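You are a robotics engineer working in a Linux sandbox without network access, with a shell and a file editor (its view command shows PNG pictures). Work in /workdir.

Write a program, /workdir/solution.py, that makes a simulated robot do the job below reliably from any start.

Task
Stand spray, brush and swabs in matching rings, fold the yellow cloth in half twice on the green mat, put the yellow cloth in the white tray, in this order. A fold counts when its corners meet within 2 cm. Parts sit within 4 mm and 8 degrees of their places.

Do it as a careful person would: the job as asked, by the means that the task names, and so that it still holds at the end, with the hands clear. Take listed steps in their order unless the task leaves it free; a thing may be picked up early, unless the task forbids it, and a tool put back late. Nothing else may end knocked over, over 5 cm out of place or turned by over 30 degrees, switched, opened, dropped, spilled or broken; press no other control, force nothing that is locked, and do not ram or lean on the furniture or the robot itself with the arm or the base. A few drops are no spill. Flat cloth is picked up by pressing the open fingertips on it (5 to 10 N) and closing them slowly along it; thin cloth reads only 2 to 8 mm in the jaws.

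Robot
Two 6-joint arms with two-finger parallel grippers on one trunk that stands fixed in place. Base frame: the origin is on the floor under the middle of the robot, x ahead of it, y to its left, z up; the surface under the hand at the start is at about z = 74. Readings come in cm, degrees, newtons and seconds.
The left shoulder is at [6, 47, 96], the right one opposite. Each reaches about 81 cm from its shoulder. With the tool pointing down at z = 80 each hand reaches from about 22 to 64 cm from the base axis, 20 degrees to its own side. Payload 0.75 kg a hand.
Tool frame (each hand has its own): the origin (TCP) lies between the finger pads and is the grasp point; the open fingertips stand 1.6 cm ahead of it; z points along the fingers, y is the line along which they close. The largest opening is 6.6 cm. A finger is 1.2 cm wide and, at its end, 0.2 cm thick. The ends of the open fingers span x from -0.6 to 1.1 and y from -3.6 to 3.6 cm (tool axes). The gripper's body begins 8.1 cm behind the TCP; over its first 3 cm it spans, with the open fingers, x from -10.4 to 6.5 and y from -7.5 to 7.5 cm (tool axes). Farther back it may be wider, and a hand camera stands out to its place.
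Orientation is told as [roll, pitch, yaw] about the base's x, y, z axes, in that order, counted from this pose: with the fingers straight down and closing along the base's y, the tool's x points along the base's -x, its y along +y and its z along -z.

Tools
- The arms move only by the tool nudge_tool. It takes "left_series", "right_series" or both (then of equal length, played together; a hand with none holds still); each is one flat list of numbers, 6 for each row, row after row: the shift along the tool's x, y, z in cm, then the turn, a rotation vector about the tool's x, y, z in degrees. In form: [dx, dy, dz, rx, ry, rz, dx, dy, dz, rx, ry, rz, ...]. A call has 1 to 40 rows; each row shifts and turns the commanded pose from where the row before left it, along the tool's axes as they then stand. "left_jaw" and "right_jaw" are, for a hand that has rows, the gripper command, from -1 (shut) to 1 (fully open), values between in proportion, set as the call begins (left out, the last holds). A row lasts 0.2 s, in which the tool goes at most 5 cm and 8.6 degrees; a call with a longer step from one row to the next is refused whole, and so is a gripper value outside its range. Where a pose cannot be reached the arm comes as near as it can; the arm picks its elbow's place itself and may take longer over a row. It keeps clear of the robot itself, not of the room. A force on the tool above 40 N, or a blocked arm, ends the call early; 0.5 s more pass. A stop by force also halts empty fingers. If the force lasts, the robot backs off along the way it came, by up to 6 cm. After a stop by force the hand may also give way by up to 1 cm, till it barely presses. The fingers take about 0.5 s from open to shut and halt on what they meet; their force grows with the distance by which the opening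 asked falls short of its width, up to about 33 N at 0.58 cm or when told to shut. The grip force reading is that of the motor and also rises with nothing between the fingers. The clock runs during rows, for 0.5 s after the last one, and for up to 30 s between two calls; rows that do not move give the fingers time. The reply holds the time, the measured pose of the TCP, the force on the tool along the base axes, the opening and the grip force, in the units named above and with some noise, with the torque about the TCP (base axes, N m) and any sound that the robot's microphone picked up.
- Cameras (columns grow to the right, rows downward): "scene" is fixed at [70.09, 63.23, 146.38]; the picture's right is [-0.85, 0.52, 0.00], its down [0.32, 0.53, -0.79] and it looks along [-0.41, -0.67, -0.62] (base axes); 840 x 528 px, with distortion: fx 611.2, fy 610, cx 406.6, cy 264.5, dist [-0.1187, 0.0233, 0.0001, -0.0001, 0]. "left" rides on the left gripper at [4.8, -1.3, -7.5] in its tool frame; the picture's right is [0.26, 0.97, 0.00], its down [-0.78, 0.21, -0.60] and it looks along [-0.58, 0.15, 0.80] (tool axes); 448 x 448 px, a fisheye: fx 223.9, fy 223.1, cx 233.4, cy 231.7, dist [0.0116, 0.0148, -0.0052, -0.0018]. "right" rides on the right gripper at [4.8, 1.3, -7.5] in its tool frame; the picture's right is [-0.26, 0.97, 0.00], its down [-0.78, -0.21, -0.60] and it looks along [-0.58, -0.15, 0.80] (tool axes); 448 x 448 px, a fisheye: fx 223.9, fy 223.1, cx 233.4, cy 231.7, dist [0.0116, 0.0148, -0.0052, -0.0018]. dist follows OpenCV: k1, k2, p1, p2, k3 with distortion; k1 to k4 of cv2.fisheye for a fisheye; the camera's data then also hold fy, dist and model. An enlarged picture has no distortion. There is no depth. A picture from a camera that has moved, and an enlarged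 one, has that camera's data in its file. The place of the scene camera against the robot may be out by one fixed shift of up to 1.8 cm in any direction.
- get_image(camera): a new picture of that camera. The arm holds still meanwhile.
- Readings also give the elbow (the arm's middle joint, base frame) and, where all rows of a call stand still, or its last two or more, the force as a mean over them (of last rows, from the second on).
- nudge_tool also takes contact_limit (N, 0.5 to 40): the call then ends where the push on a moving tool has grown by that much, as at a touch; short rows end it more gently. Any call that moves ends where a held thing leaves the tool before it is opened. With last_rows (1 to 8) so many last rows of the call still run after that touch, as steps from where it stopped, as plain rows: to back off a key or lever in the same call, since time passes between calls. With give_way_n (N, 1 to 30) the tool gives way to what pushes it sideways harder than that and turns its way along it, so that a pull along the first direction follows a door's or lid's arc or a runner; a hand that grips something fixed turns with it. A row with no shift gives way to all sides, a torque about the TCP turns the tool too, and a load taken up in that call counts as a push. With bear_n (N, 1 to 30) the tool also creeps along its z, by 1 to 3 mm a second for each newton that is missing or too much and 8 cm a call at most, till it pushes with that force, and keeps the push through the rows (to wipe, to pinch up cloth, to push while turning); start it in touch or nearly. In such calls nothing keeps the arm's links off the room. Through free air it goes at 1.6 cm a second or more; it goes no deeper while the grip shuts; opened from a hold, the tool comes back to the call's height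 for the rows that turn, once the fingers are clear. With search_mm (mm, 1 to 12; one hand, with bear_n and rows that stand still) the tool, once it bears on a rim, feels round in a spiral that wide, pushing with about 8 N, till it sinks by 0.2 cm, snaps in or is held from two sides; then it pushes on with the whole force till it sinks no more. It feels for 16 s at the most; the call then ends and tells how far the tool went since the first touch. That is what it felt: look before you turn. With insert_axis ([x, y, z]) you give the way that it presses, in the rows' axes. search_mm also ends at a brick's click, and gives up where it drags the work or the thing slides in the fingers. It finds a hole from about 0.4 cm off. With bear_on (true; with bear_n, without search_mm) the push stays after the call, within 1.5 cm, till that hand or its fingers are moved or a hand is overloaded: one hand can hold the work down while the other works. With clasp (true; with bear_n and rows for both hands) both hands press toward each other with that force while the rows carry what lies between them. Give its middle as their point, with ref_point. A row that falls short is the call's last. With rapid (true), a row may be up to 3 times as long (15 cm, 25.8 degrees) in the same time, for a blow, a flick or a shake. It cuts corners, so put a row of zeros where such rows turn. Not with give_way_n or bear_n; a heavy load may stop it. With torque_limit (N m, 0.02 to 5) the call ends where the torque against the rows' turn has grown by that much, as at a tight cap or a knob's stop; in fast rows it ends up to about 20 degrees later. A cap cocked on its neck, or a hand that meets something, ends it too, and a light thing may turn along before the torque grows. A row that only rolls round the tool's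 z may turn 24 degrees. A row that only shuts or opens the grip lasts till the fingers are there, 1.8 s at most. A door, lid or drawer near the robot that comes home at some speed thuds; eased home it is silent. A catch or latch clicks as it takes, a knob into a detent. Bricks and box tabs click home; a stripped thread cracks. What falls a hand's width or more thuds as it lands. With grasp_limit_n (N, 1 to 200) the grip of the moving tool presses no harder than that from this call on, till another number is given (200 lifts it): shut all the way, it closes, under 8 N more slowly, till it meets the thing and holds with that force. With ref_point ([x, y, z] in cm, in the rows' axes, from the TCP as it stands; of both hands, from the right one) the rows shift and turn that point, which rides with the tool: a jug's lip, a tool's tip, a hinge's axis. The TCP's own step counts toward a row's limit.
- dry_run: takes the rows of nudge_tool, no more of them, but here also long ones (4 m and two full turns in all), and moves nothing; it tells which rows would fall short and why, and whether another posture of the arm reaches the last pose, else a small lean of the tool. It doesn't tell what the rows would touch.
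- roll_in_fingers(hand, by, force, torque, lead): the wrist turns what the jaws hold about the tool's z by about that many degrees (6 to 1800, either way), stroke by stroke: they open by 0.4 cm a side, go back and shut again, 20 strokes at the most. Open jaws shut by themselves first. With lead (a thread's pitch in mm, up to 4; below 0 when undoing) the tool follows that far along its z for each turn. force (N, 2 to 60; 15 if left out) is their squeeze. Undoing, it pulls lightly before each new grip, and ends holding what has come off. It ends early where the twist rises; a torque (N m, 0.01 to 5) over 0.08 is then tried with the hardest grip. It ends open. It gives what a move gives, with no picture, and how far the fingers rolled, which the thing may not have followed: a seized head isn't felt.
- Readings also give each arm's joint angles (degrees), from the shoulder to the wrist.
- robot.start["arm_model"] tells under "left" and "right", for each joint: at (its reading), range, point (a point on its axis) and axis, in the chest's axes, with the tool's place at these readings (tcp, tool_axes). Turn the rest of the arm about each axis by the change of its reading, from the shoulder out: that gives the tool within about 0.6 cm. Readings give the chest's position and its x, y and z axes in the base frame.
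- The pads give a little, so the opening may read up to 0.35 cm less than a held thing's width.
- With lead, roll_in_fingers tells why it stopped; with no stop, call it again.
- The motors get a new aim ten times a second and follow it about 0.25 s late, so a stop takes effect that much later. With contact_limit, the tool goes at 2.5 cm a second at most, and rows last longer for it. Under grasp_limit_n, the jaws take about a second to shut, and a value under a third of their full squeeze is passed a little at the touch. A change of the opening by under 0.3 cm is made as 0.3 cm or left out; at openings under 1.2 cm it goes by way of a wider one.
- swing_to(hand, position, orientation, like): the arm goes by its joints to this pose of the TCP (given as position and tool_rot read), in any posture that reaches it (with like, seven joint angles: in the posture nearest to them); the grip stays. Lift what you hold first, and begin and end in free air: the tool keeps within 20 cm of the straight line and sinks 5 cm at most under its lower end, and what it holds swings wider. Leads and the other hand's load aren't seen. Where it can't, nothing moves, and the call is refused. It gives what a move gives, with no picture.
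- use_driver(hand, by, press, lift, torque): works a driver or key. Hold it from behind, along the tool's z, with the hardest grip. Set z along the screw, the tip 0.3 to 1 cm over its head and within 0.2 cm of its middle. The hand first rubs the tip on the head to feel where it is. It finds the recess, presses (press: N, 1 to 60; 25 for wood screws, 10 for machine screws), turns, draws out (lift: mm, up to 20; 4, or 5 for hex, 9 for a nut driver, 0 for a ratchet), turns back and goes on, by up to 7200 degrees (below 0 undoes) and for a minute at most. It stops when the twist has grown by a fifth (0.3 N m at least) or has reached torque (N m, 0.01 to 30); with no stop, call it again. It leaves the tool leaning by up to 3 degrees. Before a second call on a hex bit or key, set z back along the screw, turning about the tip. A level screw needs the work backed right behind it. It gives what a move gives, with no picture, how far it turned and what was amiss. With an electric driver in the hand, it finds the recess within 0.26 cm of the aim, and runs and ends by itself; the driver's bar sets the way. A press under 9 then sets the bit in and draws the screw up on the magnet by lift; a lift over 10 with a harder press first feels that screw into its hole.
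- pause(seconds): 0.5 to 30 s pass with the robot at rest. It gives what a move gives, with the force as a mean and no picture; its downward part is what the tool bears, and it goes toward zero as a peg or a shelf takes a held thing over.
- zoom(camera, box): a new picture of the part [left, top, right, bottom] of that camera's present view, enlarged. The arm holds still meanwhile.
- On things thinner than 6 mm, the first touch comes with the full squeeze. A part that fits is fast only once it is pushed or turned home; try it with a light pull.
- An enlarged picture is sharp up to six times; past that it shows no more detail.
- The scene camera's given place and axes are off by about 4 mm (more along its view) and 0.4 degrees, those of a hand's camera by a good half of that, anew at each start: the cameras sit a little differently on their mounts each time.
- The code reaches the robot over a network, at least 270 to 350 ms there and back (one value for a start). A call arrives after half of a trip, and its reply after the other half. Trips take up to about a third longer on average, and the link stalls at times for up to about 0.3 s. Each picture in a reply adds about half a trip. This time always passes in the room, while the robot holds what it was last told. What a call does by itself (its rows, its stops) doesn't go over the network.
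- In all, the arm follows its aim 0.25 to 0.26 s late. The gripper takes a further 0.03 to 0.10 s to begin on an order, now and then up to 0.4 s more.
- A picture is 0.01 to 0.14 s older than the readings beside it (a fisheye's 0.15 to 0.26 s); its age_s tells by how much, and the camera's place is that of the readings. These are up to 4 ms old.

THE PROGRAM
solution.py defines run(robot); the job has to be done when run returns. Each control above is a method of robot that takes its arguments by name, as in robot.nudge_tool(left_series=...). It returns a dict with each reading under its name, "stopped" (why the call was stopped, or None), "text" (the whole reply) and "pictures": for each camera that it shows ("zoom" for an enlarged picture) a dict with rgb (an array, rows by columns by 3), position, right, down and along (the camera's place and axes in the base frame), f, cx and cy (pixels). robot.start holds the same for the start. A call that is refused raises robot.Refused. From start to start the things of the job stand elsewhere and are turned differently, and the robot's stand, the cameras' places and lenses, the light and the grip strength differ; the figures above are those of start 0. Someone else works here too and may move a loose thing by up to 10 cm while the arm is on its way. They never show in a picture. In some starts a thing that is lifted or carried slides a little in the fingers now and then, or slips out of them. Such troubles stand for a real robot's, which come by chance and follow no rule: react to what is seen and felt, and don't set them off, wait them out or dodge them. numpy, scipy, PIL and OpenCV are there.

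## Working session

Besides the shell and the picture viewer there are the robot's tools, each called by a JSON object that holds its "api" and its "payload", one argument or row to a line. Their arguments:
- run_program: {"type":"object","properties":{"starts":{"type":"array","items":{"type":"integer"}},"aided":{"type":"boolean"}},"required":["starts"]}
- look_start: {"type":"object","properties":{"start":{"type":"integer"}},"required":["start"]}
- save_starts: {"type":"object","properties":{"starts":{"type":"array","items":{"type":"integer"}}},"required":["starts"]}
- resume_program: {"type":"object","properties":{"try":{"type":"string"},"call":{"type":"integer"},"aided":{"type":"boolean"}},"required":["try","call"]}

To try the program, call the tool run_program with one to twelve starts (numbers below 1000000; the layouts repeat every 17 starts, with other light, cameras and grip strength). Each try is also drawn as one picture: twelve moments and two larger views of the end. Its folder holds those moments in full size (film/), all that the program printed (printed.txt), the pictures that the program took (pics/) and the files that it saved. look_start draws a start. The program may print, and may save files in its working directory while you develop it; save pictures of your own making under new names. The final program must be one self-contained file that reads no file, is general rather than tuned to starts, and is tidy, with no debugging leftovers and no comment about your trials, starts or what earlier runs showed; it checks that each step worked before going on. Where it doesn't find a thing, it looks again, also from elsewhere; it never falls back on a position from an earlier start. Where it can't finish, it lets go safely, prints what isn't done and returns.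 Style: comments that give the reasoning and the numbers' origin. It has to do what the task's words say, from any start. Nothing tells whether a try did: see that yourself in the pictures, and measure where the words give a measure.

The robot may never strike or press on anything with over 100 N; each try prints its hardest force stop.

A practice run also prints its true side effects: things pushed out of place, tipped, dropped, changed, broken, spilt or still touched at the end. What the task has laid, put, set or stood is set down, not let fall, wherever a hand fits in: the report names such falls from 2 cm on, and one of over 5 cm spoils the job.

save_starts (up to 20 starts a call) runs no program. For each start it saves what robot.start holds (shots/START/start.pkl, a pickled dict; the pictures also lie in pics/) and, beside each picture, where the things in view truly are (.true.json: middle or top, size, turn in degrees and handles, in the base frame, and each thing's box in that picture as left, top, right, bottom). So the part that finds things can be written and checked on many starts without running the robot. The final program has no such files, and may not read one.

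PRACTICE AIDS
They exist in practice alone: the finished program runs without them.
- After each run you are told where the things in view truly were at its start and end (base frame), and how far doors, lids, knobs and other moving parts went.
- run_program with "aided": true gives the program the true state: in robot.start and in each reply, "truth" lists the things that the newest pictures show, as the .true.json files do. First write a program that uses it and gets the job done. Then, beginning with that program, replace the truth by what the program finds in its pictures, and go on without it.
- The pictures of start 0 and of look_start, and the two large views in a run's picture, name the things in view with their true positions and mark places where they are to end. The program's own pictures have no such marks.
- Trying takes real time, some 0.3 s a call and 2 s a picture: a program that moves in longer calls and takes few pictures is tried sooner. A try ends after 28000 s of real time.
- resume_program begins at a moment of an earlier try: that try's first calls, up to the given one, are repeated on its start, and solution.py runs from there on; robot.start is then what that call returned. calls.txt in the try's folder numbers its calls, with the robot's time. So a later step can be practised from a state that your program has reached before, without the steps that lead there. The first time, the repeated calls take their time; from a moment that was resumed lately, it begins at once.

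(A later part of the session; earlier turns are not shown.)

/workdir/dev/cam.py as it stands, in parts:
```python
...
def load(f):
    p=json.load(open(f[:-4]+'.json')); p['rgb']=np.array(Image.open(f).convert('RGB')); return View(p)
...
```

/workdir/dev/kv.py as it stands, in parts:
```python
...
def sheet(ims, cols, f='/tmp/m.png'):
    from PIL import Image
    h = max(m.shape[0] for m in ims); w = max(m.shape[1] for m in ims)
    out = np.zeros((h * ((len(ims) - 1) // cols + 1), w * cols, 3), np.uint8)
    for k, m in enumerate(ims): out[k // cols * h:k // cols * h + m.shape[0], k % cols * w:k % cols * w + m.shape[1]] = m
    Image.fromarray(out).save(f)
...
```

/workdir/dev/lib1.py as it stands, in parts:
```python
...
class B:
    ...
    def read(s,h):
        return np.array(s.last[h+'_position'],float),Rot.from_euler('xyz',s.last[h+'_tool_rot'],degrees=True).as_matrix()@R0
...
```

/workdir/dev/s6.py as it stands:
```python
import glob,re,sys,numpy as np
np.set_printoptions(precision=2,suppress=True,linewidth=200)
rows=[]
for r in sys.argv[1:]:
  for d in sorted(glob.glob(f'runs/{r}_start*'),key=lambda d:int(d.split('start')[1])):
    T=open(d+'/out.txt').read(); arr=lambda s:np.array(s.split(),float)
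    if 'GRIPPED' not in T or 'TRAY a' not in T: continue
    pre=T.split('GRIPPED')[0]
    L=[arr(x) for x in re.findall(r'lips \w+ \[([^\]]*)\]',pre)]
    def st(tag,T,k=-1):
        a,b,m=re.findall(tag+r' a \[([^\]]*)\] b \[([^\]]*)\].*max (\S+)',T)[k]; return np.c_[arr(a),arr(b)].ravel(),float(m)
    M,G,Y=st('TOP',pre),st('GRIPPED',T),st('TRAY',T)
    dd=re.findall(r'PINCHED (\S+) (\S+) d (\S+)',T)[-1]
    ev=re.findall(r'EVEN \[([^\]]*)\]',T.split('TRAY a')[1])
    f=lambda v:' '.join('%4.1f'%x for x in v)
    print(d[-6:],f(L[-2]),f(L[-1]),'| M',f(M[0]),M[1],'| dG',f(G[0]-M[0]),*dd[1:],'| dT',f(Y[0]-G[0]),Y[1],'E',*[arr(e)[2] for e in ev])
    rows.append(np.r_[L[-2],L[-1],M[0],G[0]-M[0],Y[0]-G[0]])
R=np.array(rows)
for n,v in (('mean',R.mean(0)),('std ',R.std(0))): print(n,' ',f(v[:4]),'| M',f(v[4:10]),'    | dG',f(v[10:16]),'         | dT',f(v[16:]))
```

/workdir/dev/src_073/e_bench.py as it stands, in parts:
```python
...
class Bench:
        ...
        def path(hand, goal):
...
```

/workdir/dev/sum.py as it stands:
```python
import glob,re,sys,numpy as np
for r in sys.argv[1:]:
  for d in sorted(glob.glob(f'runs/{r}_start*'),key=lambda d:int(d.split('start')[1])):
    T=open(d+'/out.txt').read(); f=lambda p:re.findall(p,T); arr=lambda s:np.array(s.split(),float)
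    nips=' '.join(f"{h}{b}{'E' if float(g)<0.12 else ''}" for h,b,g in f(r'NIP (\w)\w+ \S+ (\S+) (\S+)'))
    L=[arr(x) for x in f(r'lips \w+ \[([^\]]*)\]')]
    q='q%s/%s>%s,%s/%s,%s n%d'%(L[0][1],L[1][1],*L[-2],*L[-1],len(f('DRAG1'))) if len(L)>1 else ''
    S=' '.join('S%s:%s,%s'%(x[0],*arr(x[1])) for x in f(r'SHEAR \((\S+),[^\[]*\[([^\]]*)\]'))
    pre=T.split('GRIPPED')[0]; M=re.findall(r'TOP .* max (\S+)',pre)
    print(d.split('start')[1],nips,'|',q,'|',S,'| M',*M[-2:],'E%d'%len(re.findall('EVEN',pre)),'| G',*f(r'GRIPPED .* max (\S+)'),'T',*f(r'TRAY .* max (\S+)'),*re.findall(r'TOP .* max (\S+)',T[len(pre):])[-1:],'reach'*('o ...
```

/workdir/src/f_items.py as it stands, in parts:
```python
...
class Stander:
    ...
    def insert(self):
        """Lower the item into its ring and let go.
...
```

```bash
cd /workdir; python3 dev/s6.py 075; python3 dev/sum.py 075; for d in runs/075_*; do echo "$(basename $d | cut -c1-3,13-) $(grep 'lips right' $d/out.txt | tail -1 | cut -d' ' -f7-) $(grep -m1 ' rim ' $d/out.txt | cut -d' ' -f5-) $(grep -c STANDS $d/out.txt)"; done
```

```text
100049  0.2 -0.6  0.4  0.2 | M  0.1 -0.8  1.4  0.3  0.4 -0.2 1.7 | dG  0.0  0.0  0.0 -0.1  0.0  0.0 0.34 1.5 | dT -0.3  0.0 -0.3  0.1 -0.2  0.2 1.7 E 0.6
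100051 -0.5 -0.4  0.1 -0.3 | M -0.3 -0.7  0.8 -0.4 -0.1  0.0 1.1 | dG  0.0  0.0 -0.6  0.2 -0.7  0.3 0.31 1.6 | dT  0.0 -0.2  0.1  0.1  0.3  0.1 1.3 E 1.1 1.0
100052 -0.3 -0.3  0.1 -0.3 | M -0.0 -0.6  0.4 -0.3 -0.3  0.0 0.8 | dG -0.1 -0.1 -0.5  0.0 -0.6  0.0 0.3 1.5 | dT  0.2  0.1  0.1  0.0  0.3  0.1 1.0 E 0.8
100053 -0.1 -0.4  0.1 -0.2 | M -0.1 -0.5 -0.2 -0.1 -0.2 -0.5 0.7 | dG  0.0  0.0  0.0  0.0 -0.3  0.1 0.33 1.5 | dT  0.2 -0.1 -0.1 -0.3  0.1 -0.1 0.8 E 0.5
100055  0.1 -0.3  0.2 -0.1 | M  0.1 -0.7  0.2 -0.1 -0.5 -0.1 0.9 | dG  0.1  0.0 -0.1  0.0 -0.3  0.0 0.38 1.5 | dT -0.1 -0.1 -0.1 -0.2  0.0 -0.1 1.2 E 0.9
100056 -0.2 -0.5  0.1 -0.4 | M -0.0 -1.0  0.8 -0.6 -0.0 -0.4 1.0 | dG -0.1  0.1 -0.1  0.0 -0.3  0.0 0.32 1.3 | dT  0.0  0.1  0.3  0.1  0.4  0.3 1.2 E 1.1
100057  0.0 -0.2  0.3 -0.2 | M  0.2 -0.7 -0.4 -0.3 -0.6 -0.2 1.0 | dG  0.0  0.0  0.0  0.0 -0.3 -0.1 0.85 1.5 | dT  0.1 -0.2  0.0 -0.2 -0.3 -0.1 1.6 E 1.2 1.1
mean   -0.1 -0.4  0.2 -0.2 | M  0.0 -0.7  0.4 -0.2 -0.2 -0.2     | dG -0.0  0.0 -0.2  0.0 -0.4  0.0          | dT  0.0 -0.1  0.0 -0.1  0.1  0.1
std     0.2  0.1  0.1  0.2 | M  0.2  0.1  0.6  0.3  0.3  0.2     | dG  0.1  0.1  0.2  0.1  0.2  0.1          | dT  0.2  0.1  0.2  0.2  0.2  0.1
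100049 l-0.03 r0.28 | q-2.9/-2.5>0.2,-0.6/0.4,0.2 n2 | S1.8:0.0,-0.1 | M 2.5 1.7 E1 | G 1.7 T 1.7 1.7  
100051 l-0.0 r-0.06 | q-2.8/-2.5>-0.5,-0.4/0.1,-0.3 n1 | S1.8:-0.0,-0.3 | M 2.1 1.1 E1 | G 1.1 T 1.3 1.2  
100052 l0.1 r0.23 | q-2.5/-2.6>-0.3,-0.3/0.1,-0.3 n1 | S1.8:-0.0,-0.3 | M 1.1 0.8 E1 | G 1.1 T 1.0 1.0  
100053 l0.15 r0.3 | q-2.4/-5.6>-0.1,-0.4/0.1,-0.2 n3 | S1.8:0.0,0.0 | M 0.7 0.7 E1 | G 0.8 T 0.8 0.8  
100054 l0.17 r0.39 | q-5.6/-2.8>-0.5,-0.3/0.1,-0.4 n1 | S1.8:0.0,0.0 | M 4.0 2.6 E1 | G T   the four corners of the cloth were not seen to mee
100055 l0.05 r-0.26 | q-2.6/-2.6>0.1,-0.3/0.2,-0.1 n2 | S1.8:0.0,-0.2 | M 1.2 0.9 E1 | G 1.2 T 1.2 1.2  
100056 l-0.01 r0.26 | q-2.3/-2.1>-0.2,-0.5/0.1,-0.4 n5 | S1.8:-0.1,-0.1 | M 1.4 1.0 E1 | G 1.0 T 1.2 1.2  
100057 l-0.27 r0.34 | q-2.7/-5.5>0.0,-0.2/0.3,-0.2 n5 | S1.8:0.0,0.0 | M 1.0 1.0 E1 | G 1.2 T 1.6 1.5  
075049 [0.4 0.2] [ 0.1  0.2 -0.9 -1.3] rim [ 0.45 -0.04] 0
075051 [ 0.1 -0.3] [ 0.1  0.1 -0.6 -0.5] rim [-0.05  0.15] 0
075052 [ 0.1 -0.3] [ 0.1  0.1 -1.1 -0.6] rim [-0.2  -0.15] 0
075053 [ 0.1 -0.2] [ 0.1  0.1 -0.8 -0.6] rim [-0.    0.05] 1
075054 [ 0.1 -0.4] [ 0.1  0.5 -0.4 -1.1] rim [ 0.14 -0.11] 0
075055 [ 0.2 -0.1] [ 0.2  0.2 -1.2 -1.4] rim [0.55 0.1 ] 0
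075056 [ 0.1 -0.4] [ 0.1  0.1 -1.1 -0.7] rim [ 0.45 -0.05] 2
075057 [ 0.3 -0.2] [ 0.1  0.1 -0.4 -0.3] rim [-0.35 -0.02] 2
```

```bash
cd /workdir; for s in 100054 100049; do echo == $s; grep -E "TOP|  top|EVEN|PINCHED|SHEAR|stroke" runs/075_start$s/out.txt | cut -c1-100 | sed -n '/PINCHED/,$p' | head -16; done; for s in 100053 100056 100057; do echo == $s;  grep -E "lips|DRAG1|STANDS" runs/075_start$s/out.txt | cut -d' ' -f3- | tr '\n' ';' | sed 's/DRAG1[^;]*;/&\n/g; s/  */ /g; s/lips //g'; echo; done; grep -B3 -A3 "text" runs/075_start100055/out.txt | cut -c1-220 | head -40
```

```text
== 100054
#156 t=275 PINCHED -32 0.18 d 1.8
#157 t=275 SHEAR (1.8, 2, 32, 4) [0. 0.] [0. 0.] [ 0.1 -0.4]
#161 t=288 TOP a [-0.5 -3.2 -4. ] b [-0.3  3.1  3.6] z [2.8 2. ] max 5.7 c0 [45.9 22.  74.3]
#161 t=288   top [-4.6  3.7  0.1  0.1]
#164 t=291 TOP a [-0.5 -1.9 -2.6] b [-0.3  2.1  2.7] z [2.9 2.1] max 4.3 c0 [45.9 22.  74.3]
#164 t=291   top [-3.3  3.   0.1 -0.1]
#167 t=294 TOP a [-0.5  0.5 -0.3] b [-0.3  0.7  1.3] z [2.7 2. ] max 2.9 c0 [45.9 22.  74.3]
#167 t=294   top [-0.7  1.5  0.1 -0.1]
#170 t=298 TOP a [-0.4  0.2 -0.3] b [-0.4 -0.4  0.2] z [3.8 2.9] max 3.8 c0 [45.9 22.  74.3]
#170 t=298   top [-0.8  0.4  0.1 -0.1]
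#173 t=301 TOP a [-0.4  0.4  0.1] b [-0.5 -1.3 -0.7] z [3.8 2.9] max 4.0 c0 [45.9 22.  74.3]
#173 t=301   top [-0.6 -0.6  0.1 -0.1]
#184 t=317 TOP a [-0.4  2.   0.9] b [-0.5 -1.2 -0.6] z [0.  0.2] max 2.6 c0 [45.9 22.  74.3]
#184 t=317 EVEN [ 1.2 -0.9  2.5]
== 100049
#177 t=307 PINCHED -20 0.22 d 2.1
#178 t=307 SHEAR (1.8, 2, 32, 4) [ 0.  -0.1] [-0.2  0.3] [0.4 0.2]
#182 t=319 TOP a [ 0.1 -3.  -3.6] b [-0.8  3.5  2.7] z [2.8 2.4] max 5.9 c0 [44.3 18.5 74.3]
#182 t=319   top [-4.6  3.3 -0.   0.5]
#185 t=322 TOP a [ 0.1 -1.1 -1.8] b [-0.8  2.3  1.6] z [2.5 2.2] max 4.1 c0 [44.3 18.5 74.3]
#185 t=322   top [-2.6  1.7 -0.   0.8]
#188 t=326 TOP a [ 0.1  0.4 -0.4] b [-0.8  0.9  0.3] z [2.4 2. ] max 2.9 c0 [44.3 18.5 74.3]
#188 t=326   top [-1.   0.3 -0.2  0.7]
#191 t=328 TOP a [0.1 0.9 0.1] b [-0.8  0.2 -0.4] z [2.3 2. ] max 2.5 c0 [44.3 18.5 74.3]
#191 t=328   top [-0.5 -0.4  0.4  0.7]
#202 t=346 TOP a [0.1 1.4 0.4] b [-0.8  0.3 -0.2] z [0.3 0.5] max 1.7 c0 [44.3 18.5 74.3]
#202 t=346 EVEN [1.1 0.4 1. ]
#220 t=377 PINCHED 0 0.34 d 1.5
#236 t=406 TOP a [-0.2  1.1  0.2] b [-0.8  0.3 -0. ] z [0.3 0.4] max 1.7 c0 [ 45.9 -21.3  74.5]
#236 t=406 EVEN [0.7 0.2 0.6]
== 100053
 left [-2.1 -2.4] [ 1.5 2.4 0.8 -3.7]; right [-2.1 -5.6] [-0. 5.6 4.3 -6. ];DRAG1 l[2.1 2.5] r[2.1 5.2];
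 left [ 0.1 -0.9] [-0.1 0.7 -0.7 -1.3]; right [ 0.2 -0.4] [ 0. 0.5 -2.1 -2.7];STANDS;DRAG1 r[ 0. -1.7];
 left [-0.1 -0.9] [-0.1 0.8 -0.8 -1.8]; right [-0.1 -0.8] [-0. 0.9 -0.8 -2.2];DRAG1 l[0.3 1. ] r[0.3 0.5];
 left [-0.1 -0.4] [-0.1 0. -0.6 -0.5]; right [ 0.1 -0.2] [ 0.1 0.1 -0.8 -0.6];
== 100056
 left [-0.9 -2.3] [ 0.5 2.2 -0.5 -4.3]; right [-1. -2.1] [-0. 2.2 1.8 -2. ];DRAG1 l[1. 2.5] r[1. 1.8];
 left [-0.2 -0.2] [-0. 0.1 -0.7 -0.5]; right [-0.1 -0.3] [ 0. 0.1 -2.7 -2.6];STANDS;DRAG1 r[-0. -1.7];
 left [-1. -0.2] [ 0.9 -0.1 -1.1 -0.4]; right [-1. -2.] [-0.1 1.9 0.4 -2.9];DRAG1 l[1.5 0.2] r[1.5 1.5];
 left [ 0.4 -0.9] [-0.1 0.8 -0.9 -1.7]; right [0.5 0.1] [ 0.5 0.1 -1.6 -1.5];STANDS;DRAG1 r[ 0. -1.7];
 left [-0.4 -0.9] [ 0. 0.8 -1. -1.8]; right [-0.4 -1.3] [-0. 1.2 -0.8 -2.7];DRAG1 l[0.5 0.9] r[0.5 0.8];
 left [-0.2 -0.5] [ 0. 0.5 -0.9 -1.2]; right [ 0.1 -0.4] [ 0.1 0.1 -1.1 -0.7];
== 100057
 left [-2. -2.7] [ 1.3 2.7 1.9 -3.2]; right [-2. -5.5] [-0.1 5.5 4.4 -5.7];DRAG1 l[2. 2.9] r[2. 5.1];
 left [ 0.1 -0.6] [-0. 0.5 -0.7 -1. ]; right [ 0.4 -0.1] [ 0.1 0.2 -2. -2.2];STANDS;DRAG1 r[ 0. -1.7];
 left [-0.5 -0.6] [ 0.3 0.6 -0.6 -1.2]; right [-0.4 -1.2] [ 0. 1.3 -0.7 -2.7];DRAG1 l[0.7 0.8] r[0.7 0.9];
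 left [ 0.3 -0.4] [-0. 0.1 -0.6 -0.5]; right [ 0.5 -0.4] [ 0.4 0.5 -1.6 -2.2];STANDS;DRAG1 r[ 0. -1.7];
 left [-0.3 -0.5] [-0. 0.6 -0.8 -1.3]; right [-0.1 -1. ] [ 0. 1.1 -0.6 -2.2];DRAG1 l[0.3 0.6] r[0.3 0.7];
 left [ 0. -0.2] [-0.1 0.1 -0.6 -0.6]; right [ 0.3 -0.2] [ 0.1 0.1 -0.4 -0.3];
#25 t=35 tray marks 25 25 0 0.0
#25 t=35 tray 15 [ 51.97 -24.43] -0.9 0.63 hand 0.05 [2.3 0.2] ([41.8, -25.0, 75.7], 0)
#26 t=35   ring [ 52.08 -17.83  74.4 ] [ 0.01 -0.01 -0.01] 0.55
#27 t=44    text: stopped in row 27 (right hand): the force on the tool passed its limit at 40 N (the readings are from after the stop); the commanded pose is now the measured one ['stopped in row 27 (right hand): the fo
#27 t=44 ENTER spray [0. 0.] [1.58 0.35 5.93] [0.9, 0.7, 3.2]
#29 t=45   fits [0.28 0.26 0.29] 3
#31 t=48   fits [0.21 0.23 0.19 0.18 0.26 0.2 ] 60
```

```bash
cd /workdir; ls runs/075_start100054/pics | grep png | tail -22 | tr '\n' ' '; python3 - <<'E'
import sys; sys.path.insert(0,'dev'); from kv import *
from PIL import Image
ims=[]
for r in ('100054','100049'):
    d=f'runs/075_start{r}/'
    z=sorted(glob.glob(d+'dbg_*_top.png')); 
    for f in (z[0],z[3]): ims.append(cv2.resize(np.array(Image.open(f)),(400,400)))
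    zs=[f for f in sorted(glob.glob(d+'pics/*.png'))]
    # scene picture right after 4th top zoom
    tops=[i for i,f in enumerate(zs) if 'zoom' in f and i+1<len(zs) and 'scene' in zs[i+1]]
    n=int(os.path.basename(z[3])[4:7]); 
    import json
    sc=[f for f in zs if 'scene' in f]; f=sc[-3] if r=='100054' else sc[-9]
    m=np.array(Image.open(f).convert('RGB')); hs=cv2.cvtColor(m,cv2.COLOR_RGB2HSV); y=(hs[...,0]>20)&(hs[...,0]<35)&(hs[...,1]>120)&(hs[...,2]>150)
    y=cv2.morphologyEx(y.astype(np.uint8),cv2.MORPH_OPEN,np.ones((9,9))); c=np.median(np.argwhere(y),0).astype(int)
    ims.append(cv2.resize(m[max(c[0]-70,0):c[0]+70,max(c[1]-70,0):c[1]+70],(400,400),interpolation=cv2.INTER_CUBIC)); print(f)
sheet(ims,3)
E
```

```text
163_scene.png 165_right.png 166_zoom.png 167_scene.png 169_left.png 170_zoom.png 171_scene.png 173_right.png 183_scene.png 186_zoom.png 187_scene.png 189_zoom.png 190_scene.png 192_zoom.png 193_scene.png 195_zoom.png 196_scene.png 198_zoom.png 199_scene.png 208_left.png 209_zoom.png 211_scene.png runs/075_start100054/pics/196_scene.png
runs/075_start100049/pics/217_scene.png
```

View /tmp/m.png

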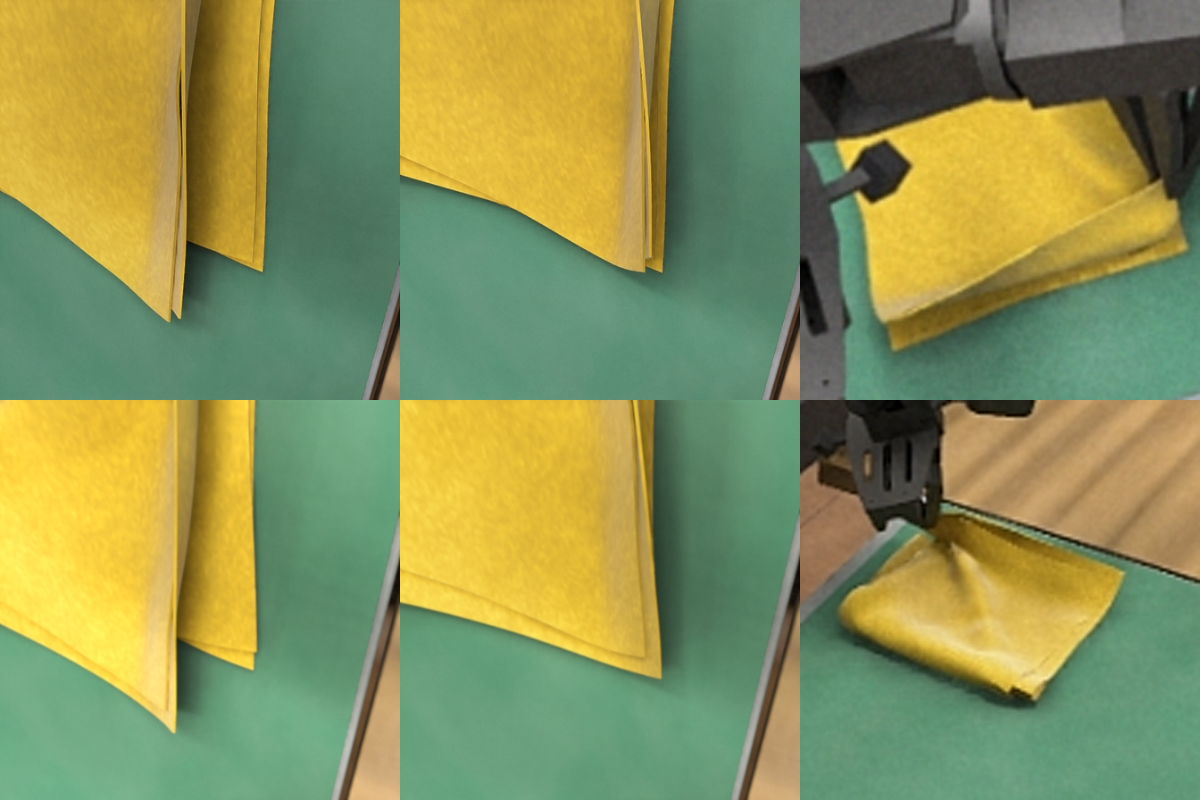

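```bash
cd /workdir; cat > dev/s7.py <<'E'
import glob,re,sys,pickle,numpy as np
from scipy.spatial.transform import Rotation
for r in sys.argv[1:]:
  for d in sorted(glob.glob(f'runs/{r}_start*'),key=lambda d:int(d.split('start')[1])):
    T=open(d+'/out.txt').read().split('GRIPPED')[0]; arr=lambda s:np.array(s.split(),float)
    m=list(re.finditer(r'#(\d+) \S+ TOP a \[([^\]]*)\] b \[([^\]]*)\] z \[([^\]]*)\].*c0 \[([^\]]*)\]\n.* top \[([^\]]*)\]',T))
    if not m: continue
    e=re.search(r'TOP a \[([^\]]*)\] b \[([^\]]*)\] z \[([^\]]*)\]',T[m[-1].end():])
    if not e: continue
    a,b,z,c0,t=[arr(m[-1][k]) for k in range(2,7)]; A,B=arr(e[1]),arr(e[2])
    C=[c for c in pickle.load(open(d+'/log.pkl','rb'))['calls'] if c['n']<=int(m[-1][1])][-1]['right']; p,R=C['read']
    pl=re.findall(r'PINCHED (\S+) (\S+) d (\S+)',T)[-1]
    print(d[5:8],d[-3:],'pinch',*pl,'z0 %.1f z %.1f %.1f'%(arr(m[0][4])[1],*z),'meas-true %.1f %.1f'%(t[0]-a[2],t[1]-b[2]),'release c2 %4.1f %4.1f c1 %4.1f %4.1f'%(A[1]-a[1],B[1]-b[1],A[2]-a[2],B[2]-b[2]),'lean %.0f'%np.degrees(np.arccos(-R[2,2])),'tip',((p+1.6*R[:,2])-c0+[16,0,0]).round(1))
E
python3 dev/s7.py 070 073 074 075
```

```text
070 027 pinch 0 0.67 1.5 z0 0.8 z 0.8 0.6 meas-true -0.1 0.3 release c2  0.0  0.0 c1  0.0  0.1 lean 31 tip [ 2.2 -4.7  2.3]
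070 028 pinch 0 0.35 1.4 z0 0.7 z 0.8 0.7 meas-true -0.6 0.1 release c2  0.3 -0.1 c1  0.2  0.0 lean 35 tip [ 2.7 -3.   2.7]
070 029 pinch 0 0.25 1.3 z0 0.6 z 0.5 0.6 meas-true -0.2 0.2 release c2  0.0  0.0 c1  0.0  0.0 lean 32 tip [ 2.2 -4.2  3. ]
070 030 pinch 0 0.36 1.7 z0 0.2 z 0.3 0.5 meas-true -0.1 0.0 release c2  0.0  0.1 c1  0.0  0.0 lean 15 tip [ 2.7 -3.   2.7]
070 031 pinch 0 0.8 1.6 z0 0.2 z 0.6 0.5 meas-true -0.2 0.1 release c2  0.0  0.0 c1  0.0  0.1 lean 32 tip [ 1.9 -4.3  2.4]
070 032 pinch 0 0.2 1.3 z0 0.3 z 0.4 0.5 meas-true -0.2 0.1 release c2  0.0 -0.2 c1  0.1 -0.2 lean 22 tip [ 2.3 -3.5  3.1]
070 033 pinch 0 0.2 1.4 z0 0.2 z 0.3 0.5 meas-true -0.3 0.1 release c2  0.1  0.0 c1  0.0  0.0 lean 15 tip [ 2.1 -2.9  3.6]
070 034 pinch 0 0.29 1.4 z0 0.5 z 0.5 0.5 meas-true -0.1 0.1 release c2  0.0  0.0 c1  0.0  0.0 lean 33 tip [ 1.2 -3.3  2.9]
070 035 pinch 0 0.81 1.5 z0 0.7 z 1.3 0.9 meas-true -0.2 0.1 release c2  0.2  0.1 c1  0.1  0.0 lean 34 tip [ 2.5 -3.9  2.2]
070 036 pinch 0 0.86 1.5 z0 1.2 z 1.2 0.9 meas-true -0.3 0.0 release c2  0.2  0.0 c1  0.0  0.1 lean 34 tip [ 1.9 -3.7  2.3]
070 037 pinch 0 0.24 1.3 z0 1.4 z 1.6 1.5 meas-true -0.4 0.1 release c2  0.2  0.2 c1  0.1  0.2 lean 35 tip [ 2.1 -3.5  2.7]
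070 038 pinch 0 0.31 1.6 z0 2.7 z 3.0 2.4 meas-true -0.7 0.1 release c2  1.1  0.0 c1  0.7  0.1 lean 35 tip [ 2.9 -3.5  2.3]
073 039 pinch 0 0.39 1.5 z0 1.1 z 1.0 1.0 meas-true -0.3 0.2 release c2  0.1  0.1 c1  0.0  0.2 lean 34 tip [ 3.3 -4.2  3.1]
073 040 pinch 0 0.31 1.3 z0 1.5 z 0.5 1.1 meas-true -0.1 0.1 release c2  0.0  0.1 c1  0.0  0.2 lean 35 tip [ 2.1 -3.2  3.9]
073 041 pinch 0 0.35 1.4 z0 0.2 z 0.4 0.4 meas-true -0.1 0.1 release c2  0.2  0.0 c1  0.2  0.0 lean 35 tip [ 2.  -3.6  3.1]
073 042 pinch 0 0.19 1.1 z0 0.6 z 0.9 0.7 meas-true -0.1 0.1 release c2  0.4  0.0 c1  0.4  0.0 lean 36 tip [ 3.5 -3.5  2.9]
073 043 pinch 0 0.4 1.4 z0 0.1 z 0.4 0.4 meas-true -0.2 0.2 release c2  0.2  0.0 c1  0.1  0.0 lean 17 tip [ 2.2 -2.9  3.3]
073 044 pinch 0 0.32 1.7 z0 0.8 z 0.5 0.5 meas-true -0.2 0.0 release c2  0.0  0.0 c1 -0.1  0.0 lean 31 tip [ 2.4 -4.7  2.3]
073 045 pinch 0 0.32 1.5 z0 1.2 z 1.7 1.2 meas-true -0.4 0.1 release c2  0.3  0.0 c1  0.0  0.1 lean 36 tip [ 2.2 -3.   2.5]
073 046 pinch 0 0.34 1.5 z0 1.2 z 1.0 0.9 meas-true -0.3 0.1 release c2  0.1  0.0 c1  0.1  0.1 lean 35 tip [ 3.2 -3.6  3. ]
073 047 pinch 0 0.63 1.4 z0 0.2 z 0.3 0.5 meas-true -0.2 0.0 release c2  0.0  0.0 c1  0.1 -0.1 lean 15 tip [ 2.7 -3.3  3.1]
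073 048 pinch 0 0.36 1.4 z0 0.8 z 0.8 0.8 meas-true -0.3 0.2 release c2  0.0  0.1 c1 -0.1  0.2 lean 35 tip [ 2.9 -3.8  2.3]
073 049 pinch 0 0.36 1.4 z0 0.6 z 0.5 0.6 meas-true -0.1 0.0 release c2  0.1  0.0 c1  0.0  0.0 lean 24 tip [ 2.6 -3.1  2.5]
073 050 pinch 0 0.82 1.5 z0 0.6 z 0.5 0.9 meas-true -0.1 0.0 release c2  0.0  0.1 c1  0.0  0.1 lean 14 tip [ 2.1 -3.5  3.1]
074 040 pinch 0 0.29 1.5 z0 1.4 z 1.4 1.3 meas-true -1.0 0.0 release c2  0.3  0.4 c1 -0.1  0.5 lean 41 tip [ 4.8 -2.5  3.7]
074 049 pinch -20 0.22 2.1 z0 0.4 z 0.4 0.4 meas-true -0.3 -0.4 release c2  0.1 -0.2 c1  0.0  0.0 lean 23 tip [ 1.9 -3.7  2.8]
074 050 pinch 0 0.3 1.5 z0 0.5 z 0.2 0.6 meas-true -0.6 0.3 release c2  0.2 -0.1 c1  0.1  0.1 lean 16 tip [ 3.1 -2.9  3.5]
075 049 pinch 0 0.34 1.5 z0 2.4 z 2.3 2.0 meas-true -0.6 0.0 release c2  0.5  0.1 c1  0.3  0.2 lean 24 tip [ 2.  -2.8  3. ]
075 051 pinch 0 0.31 1.6 z0 1.7 z 2.0 1.6 meas-true -0.4 0.1 release c2  0.4  0.1 c1  0.1  0.1 lean 32 tip [ 0.4 -2.8  2.5]
075 052 pinch 0 0.3 1.5 z0 0.9 z 1.0 0.9 meas-true -0.3 -0.0 release c2  0.0  0.1 c1  0.0  0.0 lean 35 tip [ 1.3 -3.5  2.4]
075 053 pinch 0 0.33 1.5 z0 0.3 z 0.3 0.5 meas-true -0.2 -0.1 release c2  0.1  0.0 c1  0.1 -0.1 lean 34 tip [ 1.4 -4.   3.4]
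075 054 pinch -32 0.18 1.8 z0 2.0 z 3.8 2.9 meas-true -0.7 0.1 release c2  1.6  0.1 c1  0.8  0.1 lean 35 tip [-0.3 -2.4  3.2]
075 055 pinch 0 0.38 1.5 z0 0.9 z 0.9 0.9 meas-true -0.3 0.2 release c2  0.0  0.0 c1  0.0  0.1 lean 35 tip [ 3.1 -4.   2.2]
075 056 pinch 0 0.32 1.3 z0 1.2 z 1.2 1.0 meas-true 0.1 0.4 release c2  0.3  0.0 c1  0.2  0.0 lean 34 tip [ 1.5 -3.4  4.1]
075 057 pinch 0 0.85 1.5 z0 0.3 z 0.3 0.5 meas-true -0.1 0.1 release c2  0.0  0.0 c1  0.0  0.1 lean 35 tip [ 1.4 -4.2  3.6]
```

```bash
cd /workdir; sed -n '/plan spray/,/RESULT spray/p' runs/075_start100055/out.txt | grep -v locate | cut -c1-170 | head -48; python3 - <<'E'
import sys; sys.path.insert(0,'dev'); from kv import *
from PIL import Image
fs=[f for f in sorted(glob.glob('runs/075_start100055/pics/*.png')) if 18<=int(os.path.basename(f)[:3])<=36]
ims=[]
for f in fs[:12]:
    m=cv2.resize(np.array(Image.open(f).convert('RGB')),(320,320)); cv2.putText(m,os.path.basename(f),(3,14),0,.5,(255,255,0)); ims.append(m)
sheet(ims,4)
E
```

```text
#9 t=10 plan spray [ 6.  27.5 37.   1.1  8.6]
#11 t=16 see spray [ 68.58 -14.46  73.72] 0.94 ([68.1, -14.7, 79.6], 0)
#13 t=19 see spray [ 68.61 -14.41  73.78] 0.92 ([68.1, -14.7, 79.6], 0)
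#15 t=21 see spray [ 68.61 -14.42  73.9 ] 0.98 ([68.1, -14.7, 79.6], 0)
#16 t=23 gripped r [ 68.33 -14.38  80.48] [  0.3 -37.1  27.3] gap 3.07 lag [0.07 0.25 0.56] F [-6.0, -2.6, 0.9]
#16 t=23 carry 5.199999999999999 11.5 0 52 room 4.0
#18 t=27   fits [0.37 0.33 0.13] 3
#20 t=29   fits [0.38 0.11 0.45 0.23 0.36 0.21] 60
#20 t=29 RAISED
#21 t=29   fits [0.28 0.27] 2
#21 t=29 held spray 0.28 change [1.96 0.29 2.38] [ 0.05 -0.16 -0.04] ([51.4, -19.0, 85.9], 4)
#22 t=29 tray 1 [ 52.11 -24.9 ] 0.4 0.76 hand -0.17 [ 0.7 -0.2] ([41.8, -25.0, 75.7], 0)
#23 t=29   ring [ 52.06 -18.3   74.4 ] [ 0.03  0.02 -0.02] 0.71
#25 t=35 tray marks 25 25 0 0.0
#25 t=35 tray 15 [ 51.97 -24.43] -0.9 0.63 hand 0.05 [2.3 0.2] ([41.8, -25.0, 75.7], 0)
#26 t=35   ring [ 52.08 -17.83  74.4 ] [ 0.01 -0.01 -0.01] 0.55
#27 t=44    text: stopped in row 27 (right hand): the force on the tool passed its limit at 40 N (the readings are from after the stop); the commanded pose is now the mea
#27 t=44 ENTER spray [0. 0.] [1.58 0.35 5.93] [0.9, 0.7, 3.2]
#29 t=45   fits [0.28 0.26 0.29] 3
#31 t=48   fits [0.21 0.23 0.19 0.18 0.26 0.2 ] 60
#31 t=48 RAISED
#32 t=48   fits [0.46 0.37] 2
#32 t=48 held spray 0.46 change [1.29 0.45 3.47] [ 4.66 -4.62 -3.  ] ([50.6, -19.0, 88.4], 4)
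#33 t=48 tray 1 [ 52.17 -24.73] 0.1 0.74 hand -0.05 [-1.6 -0.5] ([41.8, -25.0, 75.7], 0)
#34 t=48   ring [ 52.16 -18.13  74.4 ] [ 0.02  0.   -0.03] 0.64
#36 t=53 tray marks 25 25 0 0.0
#36 t=53 tray 15 [ 52.38 -24.6 ] -0.4 0.61 hand 0.07 [ 0.9 -1.4] ([41.8, -25.0, 75.7], 0)
#37 t=53   ring [ 52.42 -18.    74.4 ] [ 0.01 -0.02  0.  ] 0.27
#38 t=60 ENTER spray [0. 0.] [1.33 0.82 5.64] [2.6, 1.7, 27.2]
#40 t=62   fits [0.26 0.2  0.33] 3
#42 t=64   fits [0.26 0.34 0.35 0.41 0.2  0.31] 60
#42 t=64 RAISED
#43 t=64   fits [0.52 0.35] 2
#43 t=64 held spray 0.52 change [1.87 0.29 2.62] [-0.19 -4.62  0.36] ([50.6, -19.7, 87.2], 9)
#44 t=64 tray marks 25 25 0 0.0
#44 t=64 tray 15 [ 52.09 -25.05] 0.8 0.63 hand -0.0 [-2.   1.8] ([41.8, -25.0, 75.7], 0)
#45 t=64   ring [ 51.99 -18.45  74.4 ] [0.08 0.02 0.  ] 0.35
#47 t=72 tray marks 25 25 0 0.0
#47 t=72 tray 15 [ 51.97 -25.07] 0.8 0.62 hand -0.07 [-0.4  1. ] ([41.8, -25.0, 75.7], 0)
#48 t=72   ring [ 51.87 -18.47  74.4 ] [ 0.02 -0.02  0.01] 0.39
#49 t=78 ENTER spray [0.17 0.  ] [1.25 1.12 5.41] [-1.1, 3.0, 27.0]
#51 t=80   fits [0.44 0.12 0.44] 3
#53 t=83   fits [0.1  0.57 0.11 0.62 0.12 0.43] 59
#53 t=83 RAISED
#54 t=83   fits [0.84] 1
#54 t=83 held spray 0.84 change [ 3.6   0.8  -0.34] [-8.35 -3.81  7.94] ([49.8, -20.3, 88.1], 11)
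#55 t=83 tray 1 [ 52.01 -24.9 ] 0.7 0.98 hand -0.02 [ 1.  -0.7] ([41.8, -25.0, 75.7], 0)
#56 t=83   ring [ 51.93 -18.3   74.4 ] [0. 0. 0.] 0.0
```

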